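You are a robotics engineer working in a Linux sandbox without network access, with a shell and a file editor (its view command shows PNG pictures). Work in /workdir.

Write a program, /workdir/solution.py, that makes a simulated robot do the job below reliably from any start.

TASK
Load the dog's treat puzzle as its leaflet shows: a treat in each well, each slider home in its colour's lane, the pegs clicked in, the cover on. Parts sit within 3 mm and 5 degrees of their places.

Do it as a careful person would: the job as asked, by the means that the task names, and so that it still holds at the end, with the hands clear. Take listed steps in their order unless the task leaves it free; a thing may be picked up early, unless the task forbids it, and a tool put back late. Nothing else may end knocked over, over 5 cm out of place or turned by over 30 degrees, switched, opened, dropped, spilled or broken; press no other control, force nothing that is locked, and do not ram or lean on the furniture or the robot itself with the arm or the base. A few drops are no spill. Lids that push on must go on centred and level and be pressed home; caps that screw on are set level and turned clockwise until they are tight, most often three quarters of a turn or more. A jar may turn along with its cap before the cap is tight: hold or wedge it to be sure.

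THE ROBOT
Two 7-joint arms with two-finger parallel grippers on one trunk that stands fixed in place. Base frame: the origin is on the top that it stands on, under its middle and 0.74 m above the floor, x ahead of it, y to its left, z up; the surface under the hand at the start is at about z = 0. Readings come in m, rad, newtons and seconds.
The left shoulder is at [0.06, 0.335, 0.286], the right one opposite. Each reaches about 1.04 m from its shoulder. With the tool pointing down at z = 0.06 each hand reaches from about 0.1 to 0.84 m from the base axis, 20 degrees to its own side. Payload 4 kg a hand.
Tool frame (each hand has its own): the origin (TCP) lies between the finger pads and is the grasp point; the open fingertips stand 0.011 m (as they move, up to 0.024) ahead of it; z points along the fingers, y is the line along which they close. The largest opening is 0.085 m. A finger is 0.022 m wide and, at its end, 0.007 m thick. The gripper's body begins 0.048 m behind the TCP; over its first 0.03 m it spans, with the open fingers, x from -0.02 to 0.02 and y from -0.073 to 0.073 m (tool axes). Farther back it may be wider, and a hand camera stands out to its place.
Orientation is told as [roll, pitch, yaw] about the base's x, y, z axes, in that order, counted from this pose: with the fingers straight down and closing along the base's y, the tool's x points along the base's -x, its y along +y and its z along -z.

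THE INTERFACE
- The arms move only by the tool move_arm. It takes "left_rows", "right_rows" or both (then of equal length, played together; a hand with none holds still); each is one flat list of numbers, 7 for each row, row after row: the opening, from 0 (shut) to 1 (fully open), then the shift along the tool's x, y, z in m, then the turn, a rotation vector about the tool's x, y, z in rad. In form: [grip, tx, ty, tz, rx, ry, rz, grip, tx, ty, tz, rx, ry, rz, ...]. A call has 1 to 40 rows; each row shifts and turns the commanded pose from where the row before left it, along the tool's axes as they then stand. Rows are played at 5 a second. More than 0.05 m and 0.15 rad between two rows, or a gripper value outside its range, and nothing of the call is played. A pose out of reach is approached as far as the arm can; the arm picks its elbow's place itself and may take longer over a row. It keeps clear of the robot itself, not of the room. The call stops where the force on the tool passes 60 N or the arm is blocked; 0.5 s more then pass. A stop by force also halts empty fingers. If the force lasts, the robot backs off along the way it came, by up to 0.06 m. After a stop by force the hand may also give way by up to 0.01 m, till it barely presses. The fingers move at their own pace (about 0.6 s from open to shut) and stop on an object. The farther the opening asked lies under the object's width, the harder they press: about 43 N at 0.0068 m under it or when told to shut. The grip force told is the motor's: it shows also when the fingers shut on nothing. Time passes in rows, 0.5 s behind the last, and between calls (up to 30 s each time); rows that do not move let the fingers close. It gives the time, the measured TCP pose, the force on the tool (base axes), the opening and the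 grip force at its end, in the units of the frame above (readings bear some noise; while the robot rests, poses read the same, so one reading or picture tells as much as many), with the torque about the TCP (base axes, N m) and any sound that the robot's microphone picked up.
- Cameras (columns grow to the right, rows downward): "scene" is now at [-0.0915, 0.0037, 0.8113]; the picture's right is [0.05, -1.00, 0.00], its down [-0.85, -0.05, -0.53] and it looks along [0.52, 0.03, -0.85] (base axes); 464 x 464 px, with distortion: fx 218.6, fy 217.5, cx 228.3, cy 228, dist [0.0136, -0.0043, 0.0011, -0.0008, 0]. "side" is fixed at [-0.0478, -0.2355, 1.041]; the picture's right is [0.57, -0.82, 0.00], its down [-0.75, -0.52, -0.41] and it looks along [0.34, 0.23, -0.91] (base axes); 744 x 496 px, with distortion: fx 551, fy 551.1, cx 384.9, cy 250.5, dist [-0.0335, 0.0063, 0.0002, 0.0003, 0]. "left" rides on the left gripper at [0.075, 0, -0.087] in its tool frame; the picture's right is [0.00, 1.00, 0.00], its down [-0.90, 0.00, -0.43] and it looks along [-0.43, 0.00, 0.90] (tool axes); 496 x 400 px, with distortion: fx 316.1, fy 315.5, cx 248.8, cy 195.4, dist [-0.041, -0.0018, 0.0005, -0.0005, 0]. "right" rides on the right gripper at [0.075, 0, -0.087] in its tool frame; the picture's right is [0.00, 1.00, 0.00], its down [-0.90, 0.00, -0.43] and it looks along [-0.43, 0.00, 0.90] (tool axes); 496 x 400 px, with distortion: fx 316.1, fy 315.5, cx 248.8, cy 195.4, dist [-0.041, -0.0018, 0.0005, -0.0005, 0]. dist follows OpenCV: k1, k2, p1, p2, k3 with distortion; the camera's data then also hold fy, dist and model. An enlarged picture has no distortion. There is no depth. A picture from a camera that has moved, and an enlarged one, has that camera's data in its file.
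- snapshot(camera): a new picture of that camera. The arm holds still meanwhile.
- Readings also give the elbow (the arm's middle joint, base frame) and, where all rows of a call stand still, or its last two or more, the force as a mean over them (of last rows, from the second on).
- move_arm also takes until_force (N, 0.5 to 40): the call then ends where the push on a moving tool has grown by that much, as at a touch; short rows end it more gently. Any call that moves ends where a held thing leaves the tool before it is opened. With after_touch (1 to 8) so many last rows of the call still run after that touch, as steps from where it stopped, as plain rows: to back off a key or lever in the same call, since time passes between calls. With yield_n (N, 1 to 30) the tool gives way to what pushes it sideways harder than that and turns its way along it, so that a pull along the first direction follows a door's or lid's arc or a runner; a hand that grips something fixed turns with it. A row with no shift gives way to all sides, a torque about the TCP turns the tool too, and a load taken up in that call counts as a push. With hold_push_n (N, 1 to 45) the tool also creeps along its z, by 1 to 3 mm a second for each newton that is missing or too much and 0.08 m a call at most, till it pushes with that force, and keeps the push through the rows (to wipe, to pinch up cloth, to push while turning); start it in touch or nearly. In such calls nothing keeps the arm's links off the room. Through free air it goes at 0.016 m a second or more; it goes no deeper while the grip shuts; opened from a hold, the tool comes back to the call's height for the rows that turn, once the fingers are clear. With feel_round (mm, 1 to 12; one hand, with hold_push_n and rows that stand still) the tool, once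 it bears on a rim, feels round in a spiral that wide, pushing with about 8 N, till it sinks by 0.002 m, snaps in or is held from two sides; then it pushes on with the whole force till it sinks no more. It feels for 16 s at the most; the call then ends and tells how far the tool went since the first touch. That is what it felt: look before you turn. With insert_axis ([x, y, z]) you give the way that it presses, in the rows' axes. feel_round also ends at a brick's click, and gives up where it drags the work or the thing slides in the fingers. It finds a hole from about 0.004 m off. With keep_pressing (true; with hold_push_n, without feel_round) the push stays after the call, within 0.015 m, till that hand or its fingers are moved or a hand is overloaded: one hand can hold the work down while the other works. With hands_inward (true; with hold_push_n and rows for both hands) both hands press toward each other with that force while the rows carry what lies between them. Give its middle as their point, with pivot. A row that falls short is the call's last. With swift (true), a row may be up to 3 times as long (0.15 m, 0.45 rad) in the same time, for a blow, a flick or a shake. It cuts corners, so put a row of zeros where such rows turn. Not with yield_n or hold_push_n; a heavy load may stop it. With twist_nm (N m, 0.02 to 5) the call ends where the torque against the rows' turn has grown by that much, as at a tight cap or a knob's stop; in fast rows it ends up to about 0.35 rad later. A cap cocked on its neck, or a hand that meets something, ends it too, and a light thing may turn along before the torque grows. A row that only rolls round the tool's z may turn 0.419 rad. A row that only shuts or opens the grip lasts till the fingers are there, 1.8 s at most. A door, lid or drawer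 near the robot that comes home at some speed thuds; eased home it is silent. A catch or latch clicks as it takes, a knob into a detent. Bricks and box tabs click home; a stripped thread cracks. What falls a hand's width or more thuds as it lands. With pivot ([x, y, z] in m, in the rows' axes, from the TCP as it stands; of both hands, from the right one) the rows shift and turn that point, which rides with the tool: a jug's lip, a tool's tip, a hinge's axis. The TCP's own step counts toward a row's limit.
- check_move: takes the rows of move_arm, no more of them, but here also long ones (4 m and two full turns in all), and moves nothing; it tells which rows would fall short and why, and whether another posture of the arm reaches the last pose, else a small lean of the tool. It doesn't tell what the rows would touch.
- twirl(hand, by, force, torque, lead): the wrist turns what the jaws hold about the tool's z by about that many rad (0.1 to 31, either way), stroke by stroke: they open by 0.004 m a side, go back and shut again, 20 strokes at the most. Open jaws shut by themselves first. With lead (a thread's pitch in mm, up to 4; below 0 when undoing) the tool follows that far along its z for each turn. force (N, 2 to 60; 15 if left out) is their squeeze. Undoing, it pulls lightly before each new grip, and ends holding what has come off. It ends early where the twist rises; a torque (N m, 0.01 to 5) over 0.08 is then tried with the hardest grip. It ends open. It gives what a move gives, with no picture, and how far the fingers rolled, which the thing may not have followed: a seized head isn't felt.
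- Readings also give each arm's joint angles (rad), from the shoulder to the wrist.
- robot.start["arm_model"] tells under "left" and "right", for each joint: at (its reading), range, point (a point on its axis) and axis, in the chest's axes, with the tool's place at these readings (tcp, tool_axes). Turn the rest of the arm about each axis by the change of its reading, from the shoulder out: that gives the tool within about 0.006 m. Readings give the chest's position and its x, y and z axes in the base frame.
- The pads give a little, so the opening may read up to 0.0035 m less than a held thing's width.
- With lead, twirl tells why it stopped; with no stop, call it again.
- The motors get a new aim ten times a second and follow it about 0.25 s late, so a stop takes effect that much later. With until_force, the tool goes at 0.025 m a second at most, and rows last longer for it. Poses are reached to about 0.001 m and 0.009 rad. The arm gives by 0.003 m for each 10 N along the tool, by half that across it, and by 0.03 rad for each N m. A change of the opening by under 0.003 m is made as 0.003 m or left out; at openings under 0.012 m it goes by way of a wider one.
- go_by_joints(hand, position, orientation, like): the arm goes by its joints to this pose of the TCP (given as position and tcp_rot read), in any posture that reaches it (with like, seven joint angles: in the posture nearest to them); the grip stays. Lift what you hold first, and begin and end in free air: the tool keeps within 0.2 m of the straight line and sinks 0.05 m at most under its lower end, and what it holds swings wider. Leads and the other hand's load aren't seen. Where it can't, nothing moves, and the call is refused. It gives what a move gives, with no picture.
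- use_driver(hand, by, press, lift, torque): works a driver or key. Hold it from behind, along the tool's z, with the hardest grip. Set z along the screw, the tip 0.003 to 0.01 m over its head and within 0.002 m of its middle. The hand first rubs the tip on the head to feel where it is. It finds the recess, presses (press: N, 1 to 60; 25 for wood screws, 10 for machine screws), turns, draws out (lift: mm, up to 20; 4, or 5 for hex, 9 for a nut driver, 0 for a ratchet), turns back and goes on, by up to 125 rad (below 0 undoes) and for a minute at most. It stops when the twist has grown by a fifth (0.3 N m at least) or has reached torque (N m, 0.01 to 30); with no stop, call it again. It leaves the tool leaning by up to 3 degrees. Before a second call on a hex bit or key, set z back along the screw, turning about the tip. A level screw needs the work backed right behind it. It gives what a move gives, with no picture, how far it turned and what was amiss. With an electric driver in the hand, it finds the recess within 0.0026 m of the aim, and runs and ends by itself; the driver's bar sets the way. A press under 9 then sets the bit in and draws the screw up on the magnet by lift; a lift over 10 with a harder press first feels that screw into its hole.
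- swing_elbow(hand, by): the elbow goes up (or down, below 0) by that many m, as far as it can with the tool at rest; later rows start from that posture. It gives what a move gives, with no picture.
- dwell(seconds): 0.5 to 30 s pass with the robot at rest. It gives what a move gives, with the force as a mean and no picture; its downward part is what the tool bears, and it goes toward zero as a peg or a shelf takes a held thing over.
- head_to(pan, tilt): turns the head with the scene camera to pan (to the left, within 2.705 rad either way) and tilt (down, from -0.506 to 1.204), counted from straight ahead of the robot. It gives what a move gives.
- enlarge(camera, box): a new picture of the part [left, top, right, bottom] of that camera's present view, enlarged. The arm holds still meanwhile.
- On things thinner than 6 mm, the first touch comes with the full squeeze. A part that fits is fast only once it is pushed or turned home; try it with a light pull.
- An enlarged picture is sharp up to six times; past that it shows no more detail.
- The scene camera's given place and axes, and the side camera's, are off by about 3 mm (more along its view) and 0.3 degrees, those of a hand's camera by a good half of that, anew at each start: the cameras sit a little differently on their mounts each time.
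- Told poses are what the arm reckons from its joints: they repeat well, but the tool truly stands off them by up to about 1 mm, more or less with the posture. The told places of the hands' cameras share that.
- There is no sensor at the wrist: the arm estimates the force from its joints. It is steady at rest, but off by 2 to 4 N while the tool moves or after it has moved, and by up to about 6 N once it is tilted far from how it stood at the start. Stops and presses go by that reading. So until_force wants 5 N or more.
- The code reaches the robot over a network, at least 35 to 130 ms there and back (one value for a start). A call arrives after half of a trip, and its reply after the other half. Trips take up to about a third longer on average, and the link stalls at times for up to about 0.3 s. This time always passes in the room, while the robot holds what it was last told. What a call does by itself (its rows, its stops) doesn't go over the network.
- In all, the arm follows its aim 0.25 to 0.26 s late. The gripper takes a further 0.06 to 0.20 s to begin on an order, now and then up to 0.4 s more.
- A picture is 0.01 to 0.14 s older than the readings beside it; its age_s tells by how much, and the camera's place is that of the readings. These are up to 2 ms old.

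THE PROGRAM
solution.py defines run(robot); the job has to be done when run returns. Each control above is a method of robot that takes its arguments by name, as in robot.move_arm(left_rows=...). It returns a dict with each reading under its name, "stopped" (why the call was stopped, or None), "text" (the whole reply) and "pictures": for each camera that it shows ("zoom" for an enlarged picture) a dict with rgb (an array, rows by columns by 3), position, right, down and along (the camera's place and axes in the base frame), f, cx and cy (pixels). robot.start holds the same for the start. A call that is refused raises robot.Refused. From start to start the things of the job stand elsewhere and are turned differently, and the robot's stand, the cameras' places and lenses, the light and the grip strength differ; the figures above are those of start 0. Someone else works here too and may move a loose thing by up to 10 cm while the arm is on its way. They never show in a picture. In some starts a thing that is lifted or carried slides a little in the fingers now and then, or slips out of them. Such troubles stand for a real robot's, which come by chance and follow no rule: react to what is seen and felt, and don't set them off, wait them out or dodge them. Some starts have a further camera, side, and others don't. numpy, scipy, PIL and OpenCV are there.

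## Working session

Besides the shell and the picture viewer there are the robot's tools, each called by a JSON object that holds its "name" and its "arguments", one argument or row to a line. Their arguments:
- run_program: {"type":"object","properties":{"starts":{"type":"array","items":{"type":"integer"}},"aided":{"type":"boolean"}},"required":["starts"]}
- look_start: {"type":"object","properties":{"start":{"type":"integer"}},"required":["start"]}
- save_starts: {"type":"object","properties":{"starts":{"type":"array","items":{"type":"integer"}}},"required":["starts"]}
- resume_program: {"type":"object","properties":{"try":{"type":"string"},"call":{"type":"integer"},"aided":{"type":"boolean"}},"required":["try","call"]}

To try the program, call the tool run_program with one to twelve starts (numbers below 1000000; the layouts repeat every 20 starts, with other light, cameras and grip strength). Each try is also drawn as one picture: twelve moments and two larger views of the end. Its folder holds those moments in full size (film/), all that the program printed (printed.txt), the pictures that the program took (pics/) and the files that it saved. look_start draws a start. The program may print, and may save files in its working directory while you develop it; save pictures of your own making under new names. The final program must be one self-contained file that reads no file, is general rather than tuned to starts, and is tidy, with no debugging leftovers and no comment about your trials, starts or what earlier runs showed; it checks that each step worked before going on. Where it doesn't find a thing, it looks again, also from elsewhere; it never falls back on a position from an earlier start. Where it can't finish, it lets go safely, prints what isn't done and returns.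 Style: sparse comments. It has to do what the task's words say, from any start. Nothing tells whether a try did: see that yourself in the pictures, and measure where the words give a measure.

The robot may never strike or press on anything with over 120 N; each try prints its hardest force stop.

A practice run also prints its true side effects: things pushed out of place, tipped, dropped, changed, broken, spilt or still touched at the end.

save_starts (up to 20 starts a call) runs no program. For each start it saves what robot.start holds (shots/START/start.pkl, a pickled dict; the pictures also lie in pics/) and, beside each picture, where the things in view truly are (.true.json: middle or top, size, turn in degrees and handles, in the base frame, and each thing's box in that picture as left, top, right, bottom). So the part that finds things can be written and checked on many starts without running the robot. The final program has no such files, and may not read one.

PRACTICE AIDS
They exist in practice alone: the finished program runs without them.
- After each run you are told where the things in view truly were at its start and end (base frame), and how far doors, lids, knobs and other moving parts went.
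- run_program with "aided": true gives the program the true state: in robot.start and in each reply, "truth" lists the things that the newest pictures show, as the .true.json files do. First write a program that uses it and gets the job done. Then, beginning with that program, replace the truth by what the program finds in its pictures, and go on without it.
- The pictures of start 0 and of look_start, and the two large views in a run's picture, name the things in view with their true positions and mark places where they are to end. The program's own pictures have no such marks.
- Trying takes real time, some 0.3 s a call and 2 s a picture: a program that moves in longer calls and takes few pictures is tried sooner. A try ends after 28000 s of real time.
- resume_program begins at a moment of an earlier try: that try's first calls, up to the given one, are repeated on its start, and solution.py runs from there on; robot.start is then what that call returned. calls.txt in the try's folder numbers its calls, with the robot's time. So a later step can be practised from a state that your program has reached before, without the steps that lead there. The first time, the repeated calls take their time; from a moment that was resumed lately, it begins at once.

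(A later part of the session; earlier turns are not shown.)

```bash
cd /workdir; python3 -c "
import json,glob,pickle
for s in range(20):
    print('---',s, [f.split('_')[1][:-4] for f in sorted(glob.glob(f'shots/{s}/pics/*.png'))])
    d=pickle.load(open(f'shots/{s}/start.pkl','rb'))
    print(d['left_position'],d['right_position'],d['chest position'], d['head pan, tilt'], d['pictures']['scene']['position'], d['pictures']['scene']['f'],d['pictures']['left']['f'])
    seen={}
    for f in glob.glob(f'shots/{s}/pics/*.true.json'):
        for t in json.load(open(f))['things']:
            seen[(t['name'],tuple(t['centre']))]=t
    for k in sorted(seen):
        t=seen[k]; print('  ',t['name'],t['centre'],t['size'],t['yaw'],t['tilt'],t['foot_top_z'],{a:b for a,b in t.items() if a not in ('name','centre','size','yaw','tilt','foot_top_z','box')} or '')
" > all.txt; head -c 29000 all.txt
```

```text
--- 0 ['left', 'right', 'scene', 'side']
[0.4148, 0.1999, 0.3066] [0.4291, -0.1655, 0.3459] [-0.0001, -0.0002, 0.2858] [0.054, 1.018] [-0.0915  0.0037  0.8113] 218.6 316.1
   blue slider [0.167, -0.283, 0.023] [0.045, 0.056, 0.03] -4.0 22 [0.0, 0.045] 
   locking peg [0.251, 0.181, 0.021] [0.022, 0.022, 0.048] 168.0 90 [0.01, 0.032] 
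   locking peg [0.292, 0.296, 0.021] [0.022, 0.022, 0.048] -8.0 90 [0.01, 0.032] 
   locking peg [0.413, 0.358, 0.019] [0.022, 0.022, 0.048] 29.0 116 [-0.005, 0.042] 
   oil lamp leaflet [0.569, -0.25, 0.133] [0.42, 0.193, 0.265] -90.0 0 [0.0, 0.265] 
   red slider [0.278, -0.35, 0.025] [0.045, 0.056, 0.03] 2.0 0 [0.01, 0.04] 
   round cover [0.407, -0.369, 0.031] [0.047, 0.047, 0.049] 86.0 20 [-0.004, 0.065] 
   round dog treat [0.165, 0.202, 0.011] [0.026, 0.026, 0.016] 143.0 20 [-0.003, 0.025] 
   round dog treat [0.208, 0.397, 0.008] [0.026, 0.026, 0.016] 21.0 0 [0.0, 0.016] 
   round dog treat [0.284, 0.385, 0.018] [0.026, 0.026, 0.016] 30.0 0 [0.01, 0.026] 
   round dog treat [0.367, 0.163, 0.013] [0.026, 0.026, 0.016] 6.0 90 [-0.003, 0.029] 
   slider board [0.3, -0.251, 0.005] [0.22, 0.24, 0.01] -96.0 0 [0.0, 0.01] 
   treat board [0.292, 0.282, 0.012] [0.22, 0.24, 0.024] -85.0 0 [0.0, 0.024] 
   treat puzzle [0.255, -0.007, 0.019] [0.26, 0.175, 0.038] -173.0 0 [0.0, 0.038] 
   treat puzzle leaflet [0.554, 0.256, 0.133] [0.42, 0.193, 0.265] -90.0 0 [0.0, 0.265] 
   yellow slider [0.282, -0.239, 0.025] [0.045, 0.056, 0.03] 84.0 0 [0.01, 0.04] 
--- 1 ['left', 'right', 'scene', 'side']
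[0.4963, 0.221, 0.2601] [0.4306, -0.1619, 0.2682] [0.0, 0.0, 0.286] [-0.236, 1.201] [-0.1056 -0.0131  0.8   ] 182.9 316.1
   blue slider [0.232, -0.315, 0.025] [0.045, 0.056, 0.03] 102.0 0 [0.01, 0.04] 
   locking peg [0.332, 0.213, 0.021] [0.022, 0.022, 0.048] -170.0 90 [0.006, 0.037] 
   locking peg [0.383, 0.351, 0.011] [0.022, 0.022, 0.048] 103.0 90 [-0.004, 0.026] 
   locking peg [0.437, 0.19, 0.021] [0.022, 0.022, 0.048] -28.0 90 [0.008, 0.034] 
   oil lamp leaflet [0.619, -0.3, 0.133] [0.42, 0.193, 0.265] -90.0 0 [0.0, 0.265] 
   red slider [0.408, -0.412, 0.025] [0.045, 0.056, 0.03] 58.0 0 [0.01, 0.04] 
   round cover [0.33, -0.314, 0.035] [0.047, 0.047, 0.049] -57.0 0 [0.01, 0.059] 
   round dog treat [0.212, 0.164, 0.008] [0.026, 0.026, 0.016] 13.0 0 [0.0, 0.016] 
   round dog treat [0.302, 0.156, 0.018] [0.026, 0.026, 0.016] -12.0 0 [0.01, 0.026] 
   round dog treat [0.451, 0.33, 0.018] [0.026, 0.026, 0.016] -37.0 0 [0.01, 0.026] 
   round dog treat [0.479, 0.183, 0.011] [0.026, 0.026, 0.016] -12.0 20 [-0.001, 0.024] 
   slider board [0.335, -0.348, 0.005] [0.22, 0.24, 0.01] -79.0 0 [0.0, 0.01] 
   treat board [0.345, 0.225, 0.012] [0.22, 0.24, 0.024] -90.0 0 [0.0, 0.024] 
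   treat puzzle [0.302, -0.048, 0.019] [0.26, 0.175, 0.038] 33.0 0 [0.0, 0.038] 
   treat puzzle leaflet [0.616, 0.183, 0.133] [0.42, 0.193, 0.265] -89.0 0 [0.0, 0.265] 
   yellow slider [0.214, -0.443, 0.021] [0.045, 0.056, 0.03] -2.0 14 [0.0, 0.043] 
--- 2 ['left', 'right', 'scene', 'side']
[0.5372, 0.0822, 0.2885] [0.4328, -0.4592, 0.3487] [-0.0001, 0.0001, 0.2859] [-0.447, 1.075] [-0.1016 -0.028   0.8075] 187.2 316.1
   blue slider [0.22, -0.503, 0.025] [0.045, 0.056, 0.03] -64.0 0 [0.01, 0.04] 
   locking peg [0.183, 0.025, 0.019] [0.022, 0.022, 0.048] -37.0 119 [-0.006, 0.044] 
   locking peg [0.245, 0.057, 0.021] [0.022, 0.022, 0.048] 52.0 90 [0.008, 0.034] 
   locking peg [0.331, 0.08, 0.021] [0.022, 0.022, 0.048] 100.0 90 [0.008, 0.034] 
   oil lamp leaflet [0.569, -0.4, 0.133] [0.42, 0.193, 0.265] -90.0 0 [0.0, 0.265] 
   red slider [0.383, -0.526, 0.025] [0.045, 0.056, 0.03] 39.0 0 [0.01, 0.04] 
   round cover [0.361, -0.443, 0.035] [0.047, 0.047, 0.049] -111.0 0 [0.01, 0.059] 
   round dog treat [0.166, 0.074, 0.018] [0.026, 0.026, 0.016] 37.0 0 [0.01, 0.026] 
   round dog treat [0.228, 0.196, 0.018] [0.026, 0.026, 0.016] 75.0 0 [0.01, 0.026] 
   round dog treat [0.349, 0.217, 0.018] [0.026, 0.026, 0.016] 108.0 0 [0.01, 0.026] 
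   round dog treat [0.366, 0.128, 0.018] [0.026, 0.026, 0.016] -152.0 0 [0.01, 0.026] 
   slider board [0.294, -0.461, 0.005] [0.22, 0.24, 0.01] -79.0 0 [0.0, 0.01] 
   treat board [0.255, 0.162, 0.012] [0.22, 0.24, 0.024] -76.0 0 [0.0, 0.024] 
   treat puzzle [0.315, -0.15, 0.019] [0.26, 0.175, 0.038] -90.0 0 [0.0, 0.038] 
   treat puzzle leaflet [0.541, 0.138, 0.133] [0.42, 0.193, 0.265] -95.0 0 [0.0, 0.265] 
   yellow slider [0.303, -0.355, 0.025] [0.045, 0.056, 0.03] -76.0 0 [0.01, 0.04] 
--- 3 ['left', 'right', 'scene', 'side']
[0.4393, 0.3203, 0.2707] [0.4449, -0.1159, 0.3039] [0.0002, -0.0001, 0.2858] [0.063, 1.035] [-0.0926  0.0043  0.8102] 222.0 316.1
   blue slider [0.458, -0.293, 0.021] [0.045, 0.056, 0.03] 154.0 14 [0.0, 0.043] 
   locking peg [0.204, 0.383, 0.011] [0.022, 0.022, 0.048] 158.0 90 [-0.004, 0.026] 
   locking peg [0.371, 0.188, 0.011] [0.022, 0.022, 0.048] 139.0 90 [-0.004, 0.027] 
   locking peg [0.48, 0.298, 0.013] [0.022, 0.022, 0.048] 46.0 96 [-0.005, 0.031] 
   oil lamp leaflet [0.619, -0.2, 0.133] [0.42, 0.193, 0.265] -90.0 0 [0.0, 0.265] 
   red slider [0.224, -0.254, 0.025] [0.045, 0.056, 0.03] 86.0 0 [0.01, 0.04] 
   round cover [0.324, -0.152, 0.035] [0.047, 0.047, 0.049] 174.0 0 [0.01, 0.059] 
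   round dog treat [0.21, 0.216, 0.013] [0.026, 0.026, 0.016] 92.0 90 [-0.003, 0.029] 
   round dog treat [0.247, 0.324, 0.018] [0.026, 0.026, 0.016] -5.0 0 [0.01, 0.026] 
   round dog treat [0.33, 0.416, 0.018] [0.026, 0.026, 0.016] 12.0 0 [0.01, 0.026] 
   round dog treat [0.408, 0.202, 0.008] [0.026, 0.026, 0.016] -75.0 0 [0.0, 0.016] 
   slider board [0.332, -0.229, 0.005] [0.22, 0.24, 0.01] -102.0 0 [0.0, 0.01] 
   treat board [0.345, 0.325, 0.012] [0.22, 0.24, 0.024] -90.0 0 [0.0, 0.024] 
   treat puzzle [0.318, 0.046, 0.019] [0.26, 0.175, 0.038] 174.0 0 [0.0, 0.038] 
   treat puzzle leaflet [0.617, 0.305, 0.133] [0.42, 0.193, 0.265] -90.0 0 [0.0, 0.265] 
   yellow slider [0.359, -0.353, 0.023] [0.045, 0.056, 0.03] 81.0 24 [0.0, 0.047] 
--- 4 ['left', 'right', 'scene', 'side']
[0.3947, 0.4876, 0.3406] [0.3745, 0.0371, 0.3528] [-0.0, -0.0002, 0.2857] [0.169, 1.201] [-0.1049  0.0095  0.8   ] 218.1 316.1
   blue slider [0.233, -0.165, 0.025] [0.045, 0.056, 0.03] -64.0 0 [0.01, 0.04] 
   locking peg [0.156, 0.404, 0.011] [0.022, 0.022, 0.048] 165.0 90 [-0.004, 0.026] 
   locking peg [0.259, 0.232, 0.021] [0.022, 0.022, 0.048] 165.0 90 [0.01, 0.032] 
   locking peg [0.439, 0.349, 0.011] [0.022, 0.022, 0.048] 19.0 90 [-0.002, 0.024] 
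   oil lamp leaflet [0.569, -0.2, 0.133] [0.42, 0.193, 0.265] -90.0 0 [0.0, 0.265] 
   red slider [0.227, -0.284, 0.025] [0.045, 0.056, 0.03] 164.0 0 [0.01, 0.04] 
   round cover [0.382, -0.098, 0.031] [0.047, 0.047, 0.049] -16.0 21 [-0.002, 0.063] 
   round dog treat [0.188, 0.269, 0.018] [0.026, 0.026, 0.016] -36.0 0 [0.01, 0.026] 
   round dog treat [0.242, 0.37, 0.018] [0.026, 0.026, 0.016] -84.0 0 [0.01, 0.026] 
   round dog treat [0.304, 0.368, 0.018] [0.026, 0.026, 0.016] -17.0 0 [0.01, 0.026] 
   round dog treat [0.305, 0.446, 0.013] [0.026, 0.026, 0.016] 11.0 33 [-0.003, 0.028] 
   slider board [0.308, -0.213, 0.005] [0.22, 0.24, 0.01] -98.0 0 [0.0, 0.01] 
   treat board [0.295, 0.325, 0.012] [0.22, 0.24, 0.024] -90.0 0 [0.0, 0.024] 
   treat puzzle [0.272, 0.072, 0.019] [0.26, 0.175, 0.038] 19.0 0 [0.0, 0.038] 
   treat puzzle leaflet [0.565, 0.303, 0.133] [0.42, 0.193, 0.265] -88.0 0 [0.0, 0.265] 
   yellow slider [0.323, -0.241, 0.025] [0.045, 0.056, 0.03] 12.0 0 [0.01, 0.04] 
--- 5 ['left', 'right', 'scene', 'side']
[0.5046, 0.3705, 0.3303] [0.4441, -0.117, 0.2746] [0.0001, 0.0001, 0.2857] [0.012, 1.063] [-9.440e-02  8.000e-04  8.084e-01] 236.4 316.1
   blue slider [0.364, -0.398, 0.022] [0.045, 0.056, 0.03] 104.0 16 [0.0, 0.044] 
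   locking peg [0.281, 0.311, 0.021] [0.022, 0.022, 0.048] 179.0 90 [0.009, 0.033] 
   locking peg [0.288, 0.389, 0.021] [0.022, 0.022, 0.048] 178.0 89 [0.007, 0.034] 
   locking peg [0.454, 0.317, 0.021] [0.022, 0.022, 0.048] -16.0 90 [0.006, 0.036] 
   oil lamp leaflet [0.619, -0.25, 0.133] [0.42, 0.193, 0.265] -90.0 0 [0.0, 0.265] 
   red slider [0.311, -0.231, 0.025] [0.045, 0.056, 0.03] 158.0 0 [0.01, 0.04] 
   round cover [0.208, -0.268, 0.03] [0.047, 0.047, 0.049] -74.0 18 [-0.002, 0.063] 
   round dog treat [0.32, 0.255, 0.018] [0.026, 0.026, 0.016] 112.0 0 [0.01, 0.026] 
   round dog treat [0.341, 0.359, 0.018] [0.026, 0.026, 0.016] 66.0 0 [0.01, 0.026] 
   round dog treat [0.456, 0.267, 0.018] [0.026, 0.026, 0.016] -17.0 0 [0.01, 0.026] 
   round dog treat [0.456, 0.382, 0.018] [0.026, 0.026, 0.016] -145.0 0 [0.01, 0.026] 
   slider board [0.345, -0.275, 0.005] [0.22, 0.24, 0.01] -90.0 0 [0.0, 0.01] 
   treat board [0.357, 0.275, 0.012] [0.22, 0.24, 0.024] -91.0 0 [0.0, 0.024] 
   treat puzzle [0.309, -0.004, 0.019] [0.26, 0.175, 0.038] 15.0 0 [0.0, 0.038] 
   treat puzzle leaflet [0.595, 0.216, 0.133] [0.42, 0.193, 0.265] -89.0 0 [0.0, 0.265] 
   yellow slider [0.208, -0.344, 0.022] [0.045, 0.056, 0.03] -32.0 12 [0.0, 0.043] 
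--- 6 ['left', 'right', 'scene', 'side']
[0.411, 0.2061, 0.3267] [0.4343, -0.1506, 0.3568] [0.0001, 0.0002, 0.2857] [-0.15, 1.1] [-0.0976 -0.0093  0.8059] 234.0 316.1
   blue slider [0.227, -0.232, 0.025] [0.045, 0.056, 0.03] 1.0 0 [0.01, 0.04] 
   locking peg [0.349, 0.074, 0.011] [0.022, 0.022, 0.048] -70.0 90 [-0.003, 0.025] 
   locking peg [0.419, 0.3, 0.021] [0.022, 0.022, 0.048] 27.0 90 [0.008, 0.034] 
   locking peg [0.499, 0.248, 0.011] [0.022, 0.022, 0.048] 170.0 90 [-0.004, 0.026] 
   oil lamp leaflet [0.619, -0.3, 0.133] [0.42, 0.193, 0.265] -90.0 0 [0.0, 0.265] 
   red slider [0.229, -0.32, 0.025] [0.045, 0.056, 0.03] -118.0 0 [0.01, 0.04] 
   round cover [0.311, -0.444, 0.031] [0.047, 0.047, 0.049] -142.0 21 [-0.004, 0.066] 
   round dog treat [0.27, 0.278, 0.018] [0.026, 0.026, 0.016] -153.0 0 [0.01, 0.026] 
   round dog treat [0.32, 0.338, 0.012] [0.026, 0.026, 0.016] -168.0 31 [-0.003, 0.028] 
   round dog treat [0.334, 0.217, 0.018] [0.026, 0.026, 0.016] -37.0 0 [0.01, 0.026] 
   round dog treat [0.435, 0.217, 0.018] [0.026, 0.026, 0.016] -1.0 0 [0.01, 0.026] 
   slider board [0.267, -0.311, 0.005] [0.22, 0.24, 0.01] -99.0 0 [0.0, 0.01] 
   treat board [0.334, 0.216, 0.012] [0.22, 0.24, 0.024] -92.0 0 [0.0, 0.024] 
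   treat puzzle [0.312, -0.032, 0.019] [0.26, 0.175, 0.038] 177.0 0 [0.0, 0.038] 
   treat puzzle leaflet [0.609, 0.173, 0.133] [0.42, 0.193, 0.265] -90.0 0 [0.0, 0.265] 
   yellow slider [0.381, -0.311, 0.025] [0.045, 0.056, 0.03] 41.0 0 [0.01, 0.04] 
--- 7 ['left', 'right', 'scene', 'side']
[0.47, 0.2745, 0.3314] [0.3696, -0.0699, 0.348] [0.0, -0.0, 0.2858] [0.04, 1.176] [-0.1024  0.0024  0.8014] 230.5 316.1
   blue slider [0.397, -0.333, 0.025] [0.045, 0.056, 0.03] 152.0 0 [0.01, 0.04] 
   locking peg [0.339, 0.386, 0.021] [0.022, 0.022, 0.048] 112.0 90 [0.01, 0.032] 
   locking peg [0.364, 0.334, 0.021] [0.022, 0.022, 0.048] -17.0 90 [0.01, 0.032] 
   locking peg [0.443, 0.355, 0.021] [0.022, 0.022, 0.048] 47.0 90 [0.01, 0.032] 
   oil lamp leaflet [0.619, -0.2, 0.133] [0.42, 0.193, 0.265] -90.0 0 [0.0, 0.265] 
   red slider [0.327, -0.25, 0.025] [0.045, 0.056, 0.03] -47.0 0 [0.01, 0.04] 
   round cover [0.402, -0.155, 0.035] [0.047, 0.047, 0.049] 108.0 0 [0.01, 0.059] 
   round dog treat [0.237, 0.386, 0.018] [0.026, 0.026, 0.016] -17.0 0 [0.01, 0.026] 
   round dog treat [0.284, 0.411, 0.018] [0.026, 0.026, 0.016] -47.0 0 [0.01, 0.026] 
   round dog treat [0.311, 0.32, 0.018] [0.026, 0.026, 0.016] 172.0 0 [0.01, 0.026] 
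   round dog treat [0.336, 0.247, 0.018] [0.026, 0.026, 0.016] -16.0 0 [0.01, 0.026] 
   slider board [0.345, -0.225, 0.005] [0.22, 0.24, 0.01] -90.0 0 [0.0, 0.01] 
   treat board [0.349, 0.315, 0.012] [0.22, 0.24, 0.024] -86.0 0 [0.0, 0.024] 
   treat puzzle [0.397, 0.037, 0.019] [0.26, 0.175, 0.038] -89.0 0 [0.0, 0.038] 
   treat puzzle leaflet [0.622, 0.286, 0.133] [0.42, 0.193, 0.265] -90.0 0 [0.0, 0.265] 
   yellow slider [0.244, -0.351, 0.022] [0.045, 0.056, 0.03] 60.0 13 [0.0, 0.044] 
--- 8 ['left', 'right', 'scene', 'side']
[0.4537, 0.2997, 0.2798] [0.3692, -0.0736, 0.3562] [-0.0001, 0.0001, 0.2858] [-0.126, 1.112] [-0.0982 -0.0078  0.8052] 193.8 316.1
   blue slider [0.184, -0.237, 0.023] [0.045, 0.056, 0.03] 162.0 19 [0.0, 0.047] 
   locking peg [0.2, 0.378, 0.021] [0.022, 0.022, 0.048] 133.0 90 [0.01, 0.032] 
   locking peg [0.307, 0.148, 0.011] [0.022, 0.022, 0.048] -83.0 90 [-0.004, 0.026] 
   locking peg [0.4, 0.183, 0.021] [0.022, 0.022, 0.048] -177.0 90 [0.01, 0.032] 
   oil lamp leaflet [0.569, -0.25, 0.133] [0.42, 0.193, 0.265] -90.0 0 [0.0, 0.265] 
   red slider [0.222, -0.403, 0.024] [0.045, 0.056, 0.03] -118.0 18 [0.0, 0.048] 
   round cover [0.326, -0.375, 0.035] [0.047, 0.047, 0.049] 146.0 0 [0.01, 0.059] 
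   round dog treat [0.182, 0.205, 0.018] [0.026, 0.026, 0.016] -109.0 0 [0.01, 0.026] 
   round dog treat [0.247, 0.281, 0.018] [0.026, 0.026, 0.016] 74.0 0 [0.01, 0.026] 
   round dog treat [0.255, 0.398, 0.008] [0.026, 0.026, 0.016] 15.0 0 [0.0, 0.016] 
   round dog treat [0.311, 0.362, 0.018] [0.026, 0.026, 0.016] -98.0 0 [0.01, 0.026] 
   slider board [0.31, -0.29, 0.005] [0.22, 0.24, 0.01] -92.0 0 [0.0, 0.01] 
   treat board [0.295, 0.275, 0.012] [0.22, 0.24, 0.024] -90.0 0 [0.0, 0.024] 
   treat puzzle [0.32, -0.009, 0.019] [0.26, 0.175, 0.038] -93.0 0 [0.0, 0.038] 
   treat puzzle leaflet [0.557, 0.231, 0.133] [0.42, 0.193, 0.265] -91.0 0 [0.0, 0.265] 
   yellow slider [0.398, -0.232, 0.025] [0.045, 0.056, 0.03] -27.0 0 [0.01, 0.04] 
--- 9 ['left', 'right', 'scene', 'side']
[0.5426, 0.3821, 0.3058] [0.3748, -0.0302, 0.3562] [0.0, -0.0001, 0.2855] [0.122, 1.18] [-0.103   0.007   0.8011] 215.9 316.1
   blue slider [0.443, -0.239, 0.024] [0.045, 0.056, 0.03] -98.0 21 [0.0, 0.048] 
   locking peg [0.268, 0.27, 0.021] [0.022, 0.022, 0.048] 92.0 90 [0.01, 0.032] 
   locking peg [0.325, 0.272, 0.021] [0.022, 0.022, 0.048] 8.0 90 [0.01, 0.032] 
   oil lamp leaflet [0.619, -0.2, 0.133] [0.42, 0.193, 0.265] -90.0 0 [0.0, 0.265] 
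   red slider [0.247, -0.227, 0.025] [0.045, 0.056, 0.03] -42.0 0 [0.01, 0.04] 
   round cover [0.464, -0.159, 0.031] [0.047, 0.047, 0.049] -111.0 21 [-0.002, 0.064] 
   round dog treat [0.331, 0.36, 0.018] [0.026, 0.026, 0.016] -174.0 0 [0.01, 0.026] 
   round dog treat [0.334, 0.434, 0.018] [0.026, 0.026, 0.016] -61.0 0 [0.01, 0.026] 
   round dog treat [0.402, 0.211, 0.013] [0.026, 0.026, 0.016] -85.0 34 [-0.002, 0.028] 
   round dog treat [0.436, 0.426, 0.018] [0.026, 0.026, 0.016] -94.0 0 [0.01, 0.026] 
   slider board [0.319, -0.227, 0.005] [0.22, 0.24, 0.01] -98.0 0 [0.0, 0.01] 
   treat board [0.336, 0.339, 0.012] [0.22, 0.24, 0.024] -96.0 0 [0.0, 0.024] 
   treat puzzle [0.314, 0.052, 0.019] [0.26, 0.175, 0.038] -171.0 0 [0.0, 0.038] 
   treat puzzle leaflet [0.581, 0.315, 0.133] [0.42, 0.193, 0.265] -90.0 0 [0.0, 0.265] 
   yellow slider [0.255, -0.34, 0.022] [0.045, 0.056, 0.03] -13.0 16 [0.0, 0.045] 
--- 10 ['left', 'right', 'scene', 'side']
[0.4555, 0.063, 0.2716] [0.4496, -0.3062, 0.2698] [-0.0001, -0.0001, 0.2859] [-0.333, 1.201] [-0.1072 -0.0183  0.8   ] 226.4 316.1
   blue slider [0.22, -0.398, 0.025] [0.045, 0.056, 0.03] -24.0 0 [0.01, 0.04] 
   locking peg [0.275, 0.245, 0.021] [0.022, 0.022, 0.048] 132.0 90 [0.008, 0.034] 
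   locking peg [0.321, 0.136, 0.021] [0.022, 0.022, 0.048] 166.0 90 [0.008, 0.034] 
   locking peg [0.441, 0.129, 0.011] [0.022, 0.022, 0.048] -1.0 90 [-0.004, 0.026] 
   oil lamp leaflet [0.569, -0.4, 0.133] [0.42, 0.193, 0.265] -90.0 0 [0.0, 0.265] 
   red slider [0.219, -0.538, 0.025] [0.045, 0.056, 0.03] -100.0 0 [0.01, 0.04] 
   round cover [0.33, -0.541, 0.035] [0.047, 0.047, 0.049] 47.0 0 [0.01, 0.059] 
   round dog treat [0.172, 0.189, 0.013] [0.026, 0.026, 0.016] 26.0 46 [-0.004, 0.031] 
   round dog treat [0.215, 0.142, 0.018] [0.026, 0.026, 0.016] -16.0 0 [0.01, 0.026] 
   round dog treat [0.317, 0.062, 0.018] [0.026, 0.026, 0.016] -28.0 0 [0.01, 0.026] 
   round dog treat [0.407, 0.204, 0.018] [0.026, 0.026, 0.016] -20.0 0 [0.01, 0.026] 
   slider board [0.253, -0.456, 0.005] [0.22, 0.24, 0.01] -82.0 0 [0.0, 0.01] 
   treat board [0.301, 0.149, 0.012] [0.22, 0.24, 0.024] -90.0 0 [0.0, 0.024] 
   treat puzzle [0.249, -0.142, 0.019] [0.26, 0.175, 0.038] 28.0 0 [0.0, 0.038] 
   treat puzzle leaflet [0.55, 0.108, 0.133] [0.42, 0.193, 0.265] -90.0 0 [0.0, 0.265] 
   yellow slider [0.312, -0.344, 0.025] [0.045, 0.056, 0.03] 88.0 0 [0.01, 0.04] 
--- 11 ['left', 'right', 'scene', 'side']
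[0.3691, 0.5426, 0.3605] [0.3755, 0.0255, 0.3178] [-0.0, 0.0, 0.2858] [0.072, 1.14] [-0.0999  0.0043  0.8034] 202.3 316.1
   blue slider [0.227, -0.208, 0.025] [0.045, 0.056, 0.03] 55.0 0 [0.01, 0.04] 
   locking peg [0.211, 0.329, 0.021] [0.022, 0.022, 0.048] 171.0 90 [0.01, 0.032] 
   locking peg [0.336, 0.226, 0.021] [0.022, 0.022, 0.048] -125.0 90 [0.01, 0.032] 
   locking peg [0.377, 0.286, 0.021] [0.022, 0.022, 0.048] -67.0 90 [0.01, 0.032] 
   oil lamp leaflet [0.569, -0.2, 0.133] [0.42, 0.193, 0.265] -90.0 0 [0.0, 0.265] 
   red slider [0.418, -0.33, 0.023] [0.045, 0.056, 0.03] 29.0 14 [0.0, 0.046] 
   round cover [0.258, -0.332, 0.035] [0.047, 0.047, 0.049] 111.0 0 [0.01, 0.059] 
   round dog treat [0.15, 0.438, 0.013] [0.026, 0.026, 0.016] -90.0 90 [-0.003, 0.029] 
   round dog treat [0.195, 0.272, 0.018] [0.026, 0.026, 0.016] 89.0 0 [0.01, 0.026] 
   round dog treat [0.242, 0.457, 0.013] [0.026, 0.026, 0.016] 177.0 90 [-0.003, 0.029] 
   round dog treat [0.304, 0.419, 0.018] [0.026, 0.026, 0.016] 66.0 0 [0.01, 0.026] 
   slider board [0.295, -0.231, 0.005] [0.22, 0.24, 0.01] -95.0 0 [0.0, 0.01] 
   treat board [0.278, 0.33, 0.012] [0.22, 0.24, 0.024] -94.0 0 [0.0, 0.024] 
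   treat puzzle [0.241, 0.062, 0.019] [0.26, 0.175, 0.038] 6.0 0 [0.0, 0.038] 
   treat puzzle leaflet [0.545, 0.331, 0.133] [0.42, 0.193, 0.265] -97.0 0 [0.0, 0.265] 
   yellow slider [0.393, -0.193, 0.025] [0.045, 0.056, 0.03] 114.0 0 [0.01, 0.04] 
--- 12 ['left', 'right', 'scene', 'side']
[0.3968, 0.4906, 0.3061] [0.3766, 0.0026, 0.3558] [0.0, 0.0001, 0.2858] [0.051, 1.201] [-0.1042  0.0028  0.7999] 226.8 316.1
   blue slider [0.247, -0.177, 0.025] [0.045, 0.056, 0.03] -51.0 0 [0.01, 0.04] 
   locking peg [0.212, 0.218, 0.021] [0.022, 0.022, 0.048] 15.0 89 [0.008, 0.034] 
   locking peg [0.265, 0.305, 0.021] [0.022, 0.022, 0.048] 61.0 90 [0.006, 0.036] 
   locking peg [0.455, 0.387, 0.011] [0.022, 0.022, 0.048] 136.0 90 [-0.002, 0.024] 
   oil lamp leaflet [0.569, -0.2, 0.133] [0.42, 0.193, 0.265] -90.0 0 [0.0, 0.265] 
   red slider [0.16, -0.339, 0.021] [0.045, 0.056, 0.03] 180.0 16 [0.0, 0.042] 
   round cover [0.327, -0.283, 0.035] [0.047, 0.047, 0.049] 84.0 0 [0.01, 0.059] 
   round dog treat [0.197, 0.371, 0.018] [0.026, 0.026, 0.016] 25.0 0 [0.01, 0.026] 
   round dog treat [0.268, 0.444, 0.013] [0.026, 0.026, 0.016] -109.0 42 [-0.004, 0.03] 
   round dog treat [0.283, 0.225, 0.018] [0.026, 0.026, 0.016] -130.0 0 [0.01, 0.026] 
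   round dog treat [0.428, 0.276, 0.008] [0.026, 0.026, 0.016] -122.0 0 [0.0, 0.016] 
   slider board [0.29, -0.229, 0.005] [0.22, 0.24, 0.01] -87.0 0 [0.0, 0.01] 
   treat board [0.295, 0.325, 0.012] [0.22, 0.24, 0.024] -90.0 0 [0.0, 0.024] 
   treat puzzle [0.282, 0.047, 0.019] [0.26, 0.175, 0.038] -97.0 0 [0.0, 0.038] 
   treat puzzle leaflet [0.568, 0.308, 0.133] [0.42, 0.193, 0.265] -91.0 0 [0.0, 0.265] 
   yellow slider [0.413, -0.164, 0.024] [0.045, 0.056, 0.03] -100.0 17 [0.0, 0.048] 
--- 13 ['left', 'right', 'scene', 'side']
[0.4848, 0.2458, 0.3205] [0.3601, -0.1108, 0.3573] [0.0001, 0.0, 0.2858] [-0.244, 1.183] [-0.1045 -0.0138  0.801 ] 190.3 316.1
   blue slider [0.436, -0.247, 0.023] [0.045, 0.056, 0.03] -127.0 13 [0.0, 0.045] 
   locking peg [0.307, 0.136, 0.021] [0.022, 0.022, 0.048] 158.0 90 [0.006, 0.036] 
   locking peg [0.436, 0.196, 0.021] [0.022, 0.022, 0.048] 177.0 90 [0.008, 0.034] 
   locking peg [0.464, 0.122, 0.021] [0.022, 0.022, 0.048] -157.0 91 [0.008, 0.034] 
   oil lamp leaflet [0.619, -0.3, 0.133] [0.42, 0.193, 0.265] -90.0 0 [0.0, 0.265] 
   red slider [0.232, -0.367, 0.025] [0.045, 0.056, 0.03] 145.0 0 [0.01, 0.04] 
   round cover [0.374, -0.391, 0.035] [0.047, 0.047, 0.049] -179.0 0 [0.01, 0.059] 
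   round dog treat [0.228, 0.195, 0.018] [0.026, 0.026, 0.016] 108.0 0 [0.01, 0.026] 
   round dog treat [0.352, 0.291, 0.018] [0.026, 0.026, 0.016] -145.0 0 [0.01, 0.026] 
   round dog treat [0.394, 0.129, 0.018] [0.026, 0.026, 0.016] -36.0 0 [0.01, 0.026] 
   round dog treat [0.46, 0.282, 0.013] [0.026, 0.026, 0.016] -179.0 38 [-0.002, 0.028] 
   slider board [0.31, -0.3, 0.005] [0.22, 0.24, 0.01] -81.0 0 [0.0, 0.01] 
   treat board [0.347, 0.199, 0.012] [0.22, 0.24, 0.024] -78.0 0 [0.0, 0.024] 
   treat puzzle [0.311, -0.057, 0.019] [0.26, 0.175, 0.038] 1.0 0 [0.0, 0.038] 
   treat puzzle leaflet [0.616, 0.173, 0.133] [0.42, 0.193, 0.265] -90.0 0 [0.0, 0.265] 
   yellow slider [0.321, -0.253, 0.025] [0.045, 0.056, 0.03] -131.0 0 [0.01, 0.04] 
--- 14 ['left', 'right', 'scene', 'side']
[0.45, 0.0947, 0.2947] [0.4942, -0.3542, 0.3216] [-0.0001, 0.0, 0.2858] [-0.314, 1.059] [-0.0974 -0.0204  0.8086] 218.7 316.1
   blue slider [0.228, -0.475, 0.025] [0.045, 0.056, 0.03] 5.0 0 [0.01, 0.04] 
   locking peg [0.363, 0.136, 0.021] [0.022, 0.022, 0.048] 63.0 90 [0.01, 0.032] 
   locking peg [0.43, 0.108, 0.021] [0.022, 0.022, 0.048] -110.0 90 [0.01, 0.032] 
   locking peg [0.465, 0.239, 0.011] [0.022, 0.022, 0.048] 28.0 90 [0.0, 0.022] 
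   oil lamp leaflet [0.619, -0.4, 0.133] [0.42, 0.193, 0.265] -90.0 0 [0.0, 0.265] 
   red slider [0.336, -0.413, 0.025] [0.045, 0.056, 0.03] -75.0 0 [0.01, 0.04] 
   round cover [0.455, -0.401, 0.031] [0.047, 0.047, 0.049] -36.0 21 [-0.004, 0.066] 
   round dog treat [0.223, 0.128, 0.018] [0.026, 0.026, 0.016] 172.0 0 [0.01, 0.026] 
   round dog treat [0.223, 0.178, 0.018] [0.026, 0.026, 0.016] 4.0 0 [0.01, 0.026] 
   round dog treat [0.244, 0.241, 0.008] [0.026, 0.026, 0.016] 103.0 0 [0.0, 0.016] 
   round dog treat [0.343, 0.043, 0.018] [0.026, 0.026, 0.016] -68.0 0 [0.01, 0.026] 
   slider board [0.334, -0.473, 0.005] [0.22, 0.24, 0.01] -76.0 0 [0.0, 0.01] 
   treat board [0.337, 0.121, 0.012] [0.22, 0.24, 0.024] -88.0 0 [0.0, 0.024] 
   treat puzzle [0.304, -0.143, 0.019] [0.26, 0.175, 0.038] 92.0 0 [0.0, 0.038] 
   treat puzzle leaflet [0.595, 0.075, 0.133] [0.42, 0.193, 0.265] -90.0 0 [0.0, 0.265] 
   yellow slider [0.476, -0.492, 0.022] [0.045, 0.056, 0.03] -179.0 16 [0.0, 0.044] 
--- 15 ['left', 'right', 'scene', 'side']
[0.4461, 0.3743, 0.3519] [0.4447, -0.1179, 0.2998] [-0.0, 0.0, 0.2859] [0.07, 1.091] [-0.0965  0.0045  0.8065] 230.4 316.1
   blue slider [0.463, -0.363, 0.023] [0.045, 0.056, 0.03] 107.0 14 [0.0, 0.046] 
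   locking peg [0.231, 0.376, 0.021] [0.022, 0.022, 0.048] -93.0 91 [0.008, 0.034] 
   locking peg [0.305, 0.379, 0.021] [0.022, 0.022, 0.048] -17.0 91 [0.008, 0.034] 
   locking peg [0.465, 0.252, 0.019] [0.022, 0.022, 0.048] -21.0 119 [-0.004, 0.042] 
   oil lamp leaflet [0.619, -0.25, 0.133] [0.42, 0.193, 0.265] -90.0 0 [0.0, 0.265] 
   red slider [0.316, -0.3, 0.025] [0.045, 0.056, 0.03] 23.0 0 [0.01, 0.04] 
   round cover [0.465, -0.243, 0.035] [0.047, 0.047, 0.049] 56.0 0 [0.01, 0.059] 
   round dog treat [0.26, 0.186, 0.018] [0.026, 0.026, 0.016] 122.0 0 [0.01, 0.026] 
   round dog treat [0.353, 0.238, 0.018] [0.026, 0.026, 0.016] 84.0 0 [0.01, 0.026] 
   round dog treat [0.358, 0.295, 0.018] [0.026, 0.026, 0.016] 120.0 0 [0.01, 0.026] 
   round dog treat [0.449, 0.397, 0.013] [0.026, 0.026, 0.016] 74.0 46 [-0.003, 0.03] 
   slider board [0.343, -0.28, 0.005] [0.22, 0.24, 0.01] -98.0 0 [0.0, 0.01] 
   treat board [0.339, 0.277, 0.012] [0.22, 0.24, 0.024] -89.0 0 [0.0, 0.024] 
   treat puzzle [0.315, -0.005, 0.019] [0.26, 0.175, 0.038] -24.0 0 [0.0, 0.038] 
   treat puzzle leaflet [0.605, 0.231, 0.133] [0.42, 0.193, 0.265] -92.0 0 [0.0, 0.265] 
   yellow slider [0.215, -0.247, 0.022] [0.045, 0.056, 0.03] -159.0 14 [0.0, 0.045] 
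--- 16 ['left', 'right', 'scene', 'side']
[0.4051, 0.2185, 0.3072] [0.4326, -0.1557, 0.3462] [0.0001, 0.0002, 0.2856] [-0.065, 1.201] [-0.1042 -0.0036  0.7999] 242.8 316.1
   blue slider [0.365, -0.427, 0.022] [0.045, 0.056, 0.03] 110.0 14 [0.0, 0.044] 
   locking peg [0.251, 0.157, 0.021] [0.022, 0.022, 0.048] -83.0 90 [0.007, 0.035] 
   locking peg [0.289, 0.255, 0.021] [0.022, 0.022, 0.048] 75.0 90 [0.006, 0.036] 
   locking peg [0.365, 0.169, 0.021] [0.022, 0.022, 0.048] 150.0 90 [0.006, 0.037] 
   oil lamp leaflet [0.619, -0.3, 0.133] [0.42, 0.193, 0.265] -90.0 0 [0.0, 0.265] 
   red slider [0.303, -0.331, 0.025] [0.045, 0.056, 0.03] -166.0 0 [0.01, 0.04] 
   round cover [0.249, -0.249, 0.035] [0.047, 0.047, 0.049] 4.0 0 [0.01, 0.059] 
   round dog treat [0.363, 0.333, 0.018] [0.026, 0.026, 0.016] 147.0 0 [0.01, 0.026] 
   round dog treat [0.368, 0.212, 0.018] [0.026, 0.026, 0.016] -27.0 0 [0.01, 0.026] 
   round dog treat [0.467, 0.133, 0.013] [0.026, 0.026, 0.016] 154.0 36 [-0.003, 0.028] 
   round dog treat [0.476, 0.273, 0.018] [0.026, 0.026, 0.016] 79.0 0 [0.01, 0.026] 
   slider board [0.323, -0.303, 0.005] [0.22, 0.24, 0.01] -90.0 0 [0.0, 0.01] 
   treat board [0.357, 0.24, 0.012] [0.22, 0.24, 0.024] -102.0 0 [0.0, 0.024] 
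   treat puzzle [0.301, -0.045, 0.019] [0.26, 0.175, 0.038] 178.0 0 [0.0, 0.038] 
   treat puzzle leaflet [0.619, 0.2, 0.133] [0.42, 0.193, 0.265] -90.0 0 [0.0, 0.265] 
   yellow slider [0.399, -0.274, 0.025] [0.045, 0.056, 0.03] 73.0 0 [0.01, 0.04] 
--- 17 ['left', 'right', 'scene', 'side']
[0.4747, 0.399, 0.2952] [0.3756, -0.024, 0.3136] [0.0002, 0.0002, 0.2858] [0.009, 1.094] [-9.650e-02  6.000e-04  8.063e-01] 231.4 316.1
   blue slider [0.162, -0.339, 0.022] [0.045, 0.056, 0.03] 36.0 13 [0.0, 0.045] 
   locking peg [0.194, 0.387, 0.021] [0.022, 0.022, 0.048] -155.0 90 [0.01, 0.032] 
   locking peg [0.213, 0.245, 0.021] [0.022, 0.022, 0.048] 175.0 90 [0.01, 0.032] 
   locking peg [0.318, 0.317, 0.021] [0.022, 0.022, 0.048] -101.0 90 [0.01, 0.032] 
   oil lamp leaflet [0.569, -0.25, 0.133] [0.42, 0.193, 0.265] -90.0 0 [0.0, 0.265] 
   red slider [0.27, -0.379, 0.025] [0.045, 0.056, 0.03] -17.0 0 [0.01, 0.04] 
   round cover [0.43, -0.25, 0.031] [0.047, 0.047, 0.049] 153.0 20 [-0.003, 0.065] 
   round dog treat [0.187, 0.331, 0.018] [0.026, 0.026, 0.016] -98.0 0 [0.01, 0.026] 
   round dog treat [0.262, 0.388, 0.018] [0.026, 0.026, 0.016] 29.0 0 [0.01, 0.026] 
   round dog treat [0.396, 0.319, 0.018] [0.026, 0.026, 0.016] 160.0 0 [0.01, 0.026] 
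   round dog treat [0.426, 0.399, 0.011] [0.026, 0.026, 0.016] -59.0 20 [-0.002, 0.025] 
   slider board [0.295, -0.275, 0.005] [0.22, 0.24, 0.01] -90.0 0 [0.0, 0.01] 
   treat board [0.288, 0.319, 0.012] [0.22, 0.24, 0.024] -93.0 0 [0.0, 0.024] 
   treat puzzle [0.28, -0.001, 0.019] [0.26, 0.175, 0.038] -31.0 0 [0.0, 0.038] 
   treat puzzle leaflet [0.561, 0.25, 0.133] [0.42, 0.193, 0.265] -89.0 0 [0.0, 0.265] 
   yellow slider [0.428, -0.366, 0.022] [0.045, 0.056, 0.03] -150.0 14 [0.0, 0.045] 
--- 18 ['left', 'right', 'scene', 'side']
[0.4695, 0.2733, 0.2566] [0.3685, -0.0759, 0.3474] [-0.0001, 0.0001, 0.2857] [-0.024, 1.201] [-0.1042 -0.0013  0.8   ] 231.8 316.1
   blue slider [0.365, -0.207, 0.025] [0.045, 0.056, 0.03] -33.0 0 [0.01, 0.04] 
   locking peg [0.234, 0.188, 0.021] [0.022, 0.022, 0.048] -41.0 91 [0.008, 0.034] 
   locking peg [0.291, 0.382, 0.021] [0.022, 0.022, 0.048] -129.0 90 [0.009, 0.033] 
   locking peg [0.312, 0.191, 0.021] [0.022, 0.022, 0.048] 50.0 90 [0.008, 0.034] 
   oil lamp leaflet [0.569, -0.25, 0.133] [0.42, 0.193, 0.265] -90.0 0 [0.0, 0.265] 
   red slider [0.387, -0.392, 0.023] [0.045, 0.056, 0.03] 174.0 15 [0.0, 0.045] 
   round cover [0.37, -0.291, 0.035] [0.047, 0.047, 0.049] -88.0 0 [0.01, 0.059] 
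   round dog treat [0.172, 0.218, 0.018] [0.026, 0.026, 0.016] 23.0 0 [0.01, 0.026] 
   round dog treat [0.207, 0.317, 0.018] [0.026, 0.026, 0.016] -90.0 0 [0.01, 0.026] 
   round dog treat [0.389, 0.365, 0.018] [0.026, 0.026, 0.016] 75.0 0 [0.01, 0.026] 
   round dog treat [0.425, 0.265, 0.013] [0.026, 0.026, 0.016] -87.0 90 [-0.006, 0.031] 
   slider board [0.282, -0.276, 0.005] [0.22, 0.24, 0.01] -88.0 0 [0.0, 0.01] 
   treat board [0.29, 0.287, 0.012] [0.22, 0.24, 0.024] -90.0 0 [0.0, 0.024] 
   treat puzzle [0.269, 0.0, 0.019] [0.26, 0.175, 0.038] -99.0 0 [0.0, 0.038] 
   treat puzzle leaflet [0.554, 0.24, 0.133] [0.42, 0.193, 0.265] -93.0 0 [0.0, 0.265] 
   yellow slider [0.24, -0.384, 0.025] [0.045, 0.056, 0.03] 153.0 0 [0.01, 0.04] 
--- 19 ['left', 'right', 'scene', 'side']
[0.4363, 0.3251, 0.2667] [0.3754, -0.0265, 0.2883] [-0.0001, -0.0, 0.2859] [0.103, 1.119] [-0.0986  0.0063  0.8047] 223.8 316.1
   blue slider [0.391, -0.298, 0.025] [0.045, 0.056, 0.03] -150.0 0 [0.01, 0.04] 
   locking peg [0.17, 0.209, 0.011] [0.022, 0.022, 0.048] -117.0 90 [-0.004, 0.027] 
   locking peg [0.178, 0.424, 0.011] [0.022, 0.022, 0.048] 156.0 90 [-0.004, 0.027] 
   locking peg [0.4, 0.448, 0.013] [0.022, 0.022, 0.048] 47.0 97 [-0.003, 0.029] 
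   o
```

```bash
cd /workdir; tail -c +29001 all.txt; python3 -c "
from PIL import Image
import os
for k in range(2):
    W=Image.new('RGB',(1500,1600))
    for i in range(10):
        s=k*10+i
        im=Image.open(f'shots/{s}/pics/000_scene.png').crop((90,130,390,330)).resize((600,400),Image.LANCZOS)
        W.paste(im.crop((50,0,550,400)),((i%3)*500,(i//3)*400))
    W.save(f'pics/scenes{k}.png')
"
```

```text
il lamp leaflet [0.569, -0.2, 0.133] [0.42, 0.193, 0.265] -90.0 0 [0.0, 0.265] 
   red slider [0.272, -0.256, 0.025] [0.045, 0.056, 0.03] -2.0 0 [0.01, 0.04] 
   round cover [0.274, -0.359, 0.032] [0.047, 0.047, 0.049] -99.0 24 [-0.001, 0.064] 
   round dog treat [0.249, 0.363, 0.018] [0.026, 0.026, 0.016] -67.0 0 [0.01, 0.026] 
   round dog treat [0.284, 0.42, 0.018] [0.026, 0.026, 0.016] -8.0 0 [0.01, 0.026] 
   round dog treat [0.306, 0.26, 0.018] [0.026, 0.026, 0.016] 40.0 0 [0.01, 0.026] 
   round dog treat [0.343, 0.379, 0.018] [0.026, 0.026, 0.016] -118.0 0 [0.01, 0.026] 
   slider board [0.308, -0.239, 0.005] [0.22, 0.24, 0.01] -94.0 0 [0.0, 0.01] 
   treat board [0.312, 0.331, 0.012] [0.22, 0.24, 0.024] -94.0 0 [0.0, 0.024] 
   treat puzzle [0.313, 0.055, 0.019] [0.26, 0.175, 0.038] -89.0 0 [0.0, 0.038] 
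   treat puzzle leaflet [0.56, 0.286, 0.133] [0.42, 0.193, 0.265] -92.0 0 [0.0, 0.265] 
   yellow slider [0.367, -0.193, 0.025] [0.045, 0.056, 0.03] -94.0 0 [0.01, 0.04] 
```

View /workdir/pics/scenes0.png

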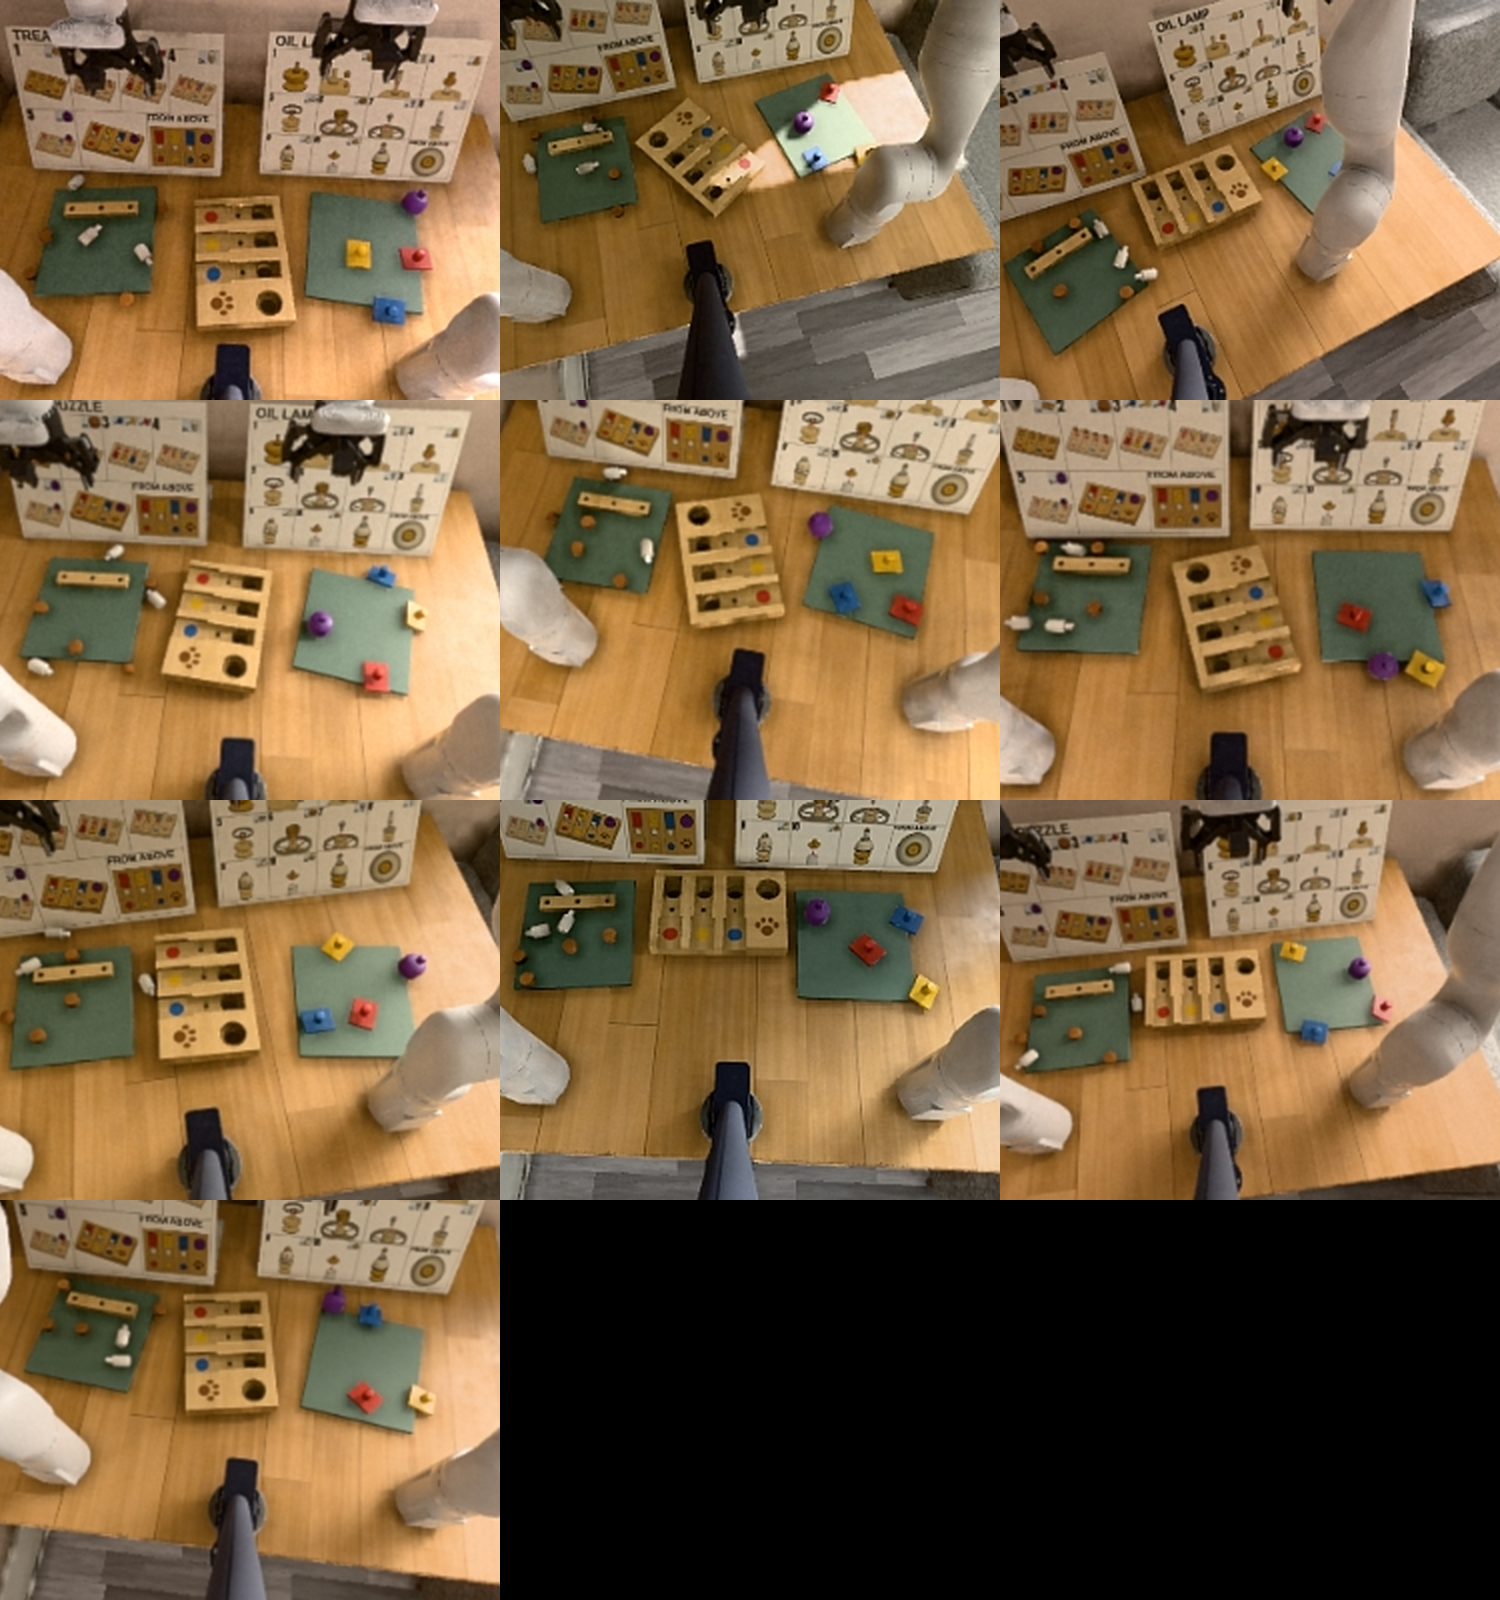

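{"name": "look_start", "arguments": {
  "start": 2
}}

```text
clock: 0.0
left_position: [0.5372, 0.0822, 0.2885]
left_tcp_rot: [-0.002, 0.0, 0.002]
left_ft_force: [0.0, 0.0, 0.0]
left_ft_torque: [0.0, 0.0, 0.0]
left_width: 0.0853
left_grip_force: 0.0
left_joint angles: [0.202, 0.627, -0.545, 1.126, 0.309, 1.466, 2.449]
left_elbow: [0.2999, 0.287, 0.629]
right_position: [0.4328, -0.4592, 0.3487]
right_tcp_rot: [0.0, -0.002, 0.002]
right_ft_force: [0.0, 0.0, 0.0]
right_ft_torque: [0.0, 0.0, 0.0]
right_width: 0.0853
right_grip_force: 0.1
right_joint angles: [0.515, 0.311, 1.171, 1.529, -0.286, 1.491, -2.48]
right_elbow: [0.1811, -0.272, 0.6849]
chest position: [-0.0001, 0.0001, 0.2859]
chest axes: [[1.0, 0.0, 0.0], [0.0, 1.0, 0.0], [0.0, 0.0, 1.0]]
head pan, tilt: [-0.447, 1.075]
pictures: runs/002_start2/pics/000_scene.png, runs/002_start2/pics/000_right.png, runs/002_start2/pics/000_left.png, runs/002_start2/pics/000_side.png
```

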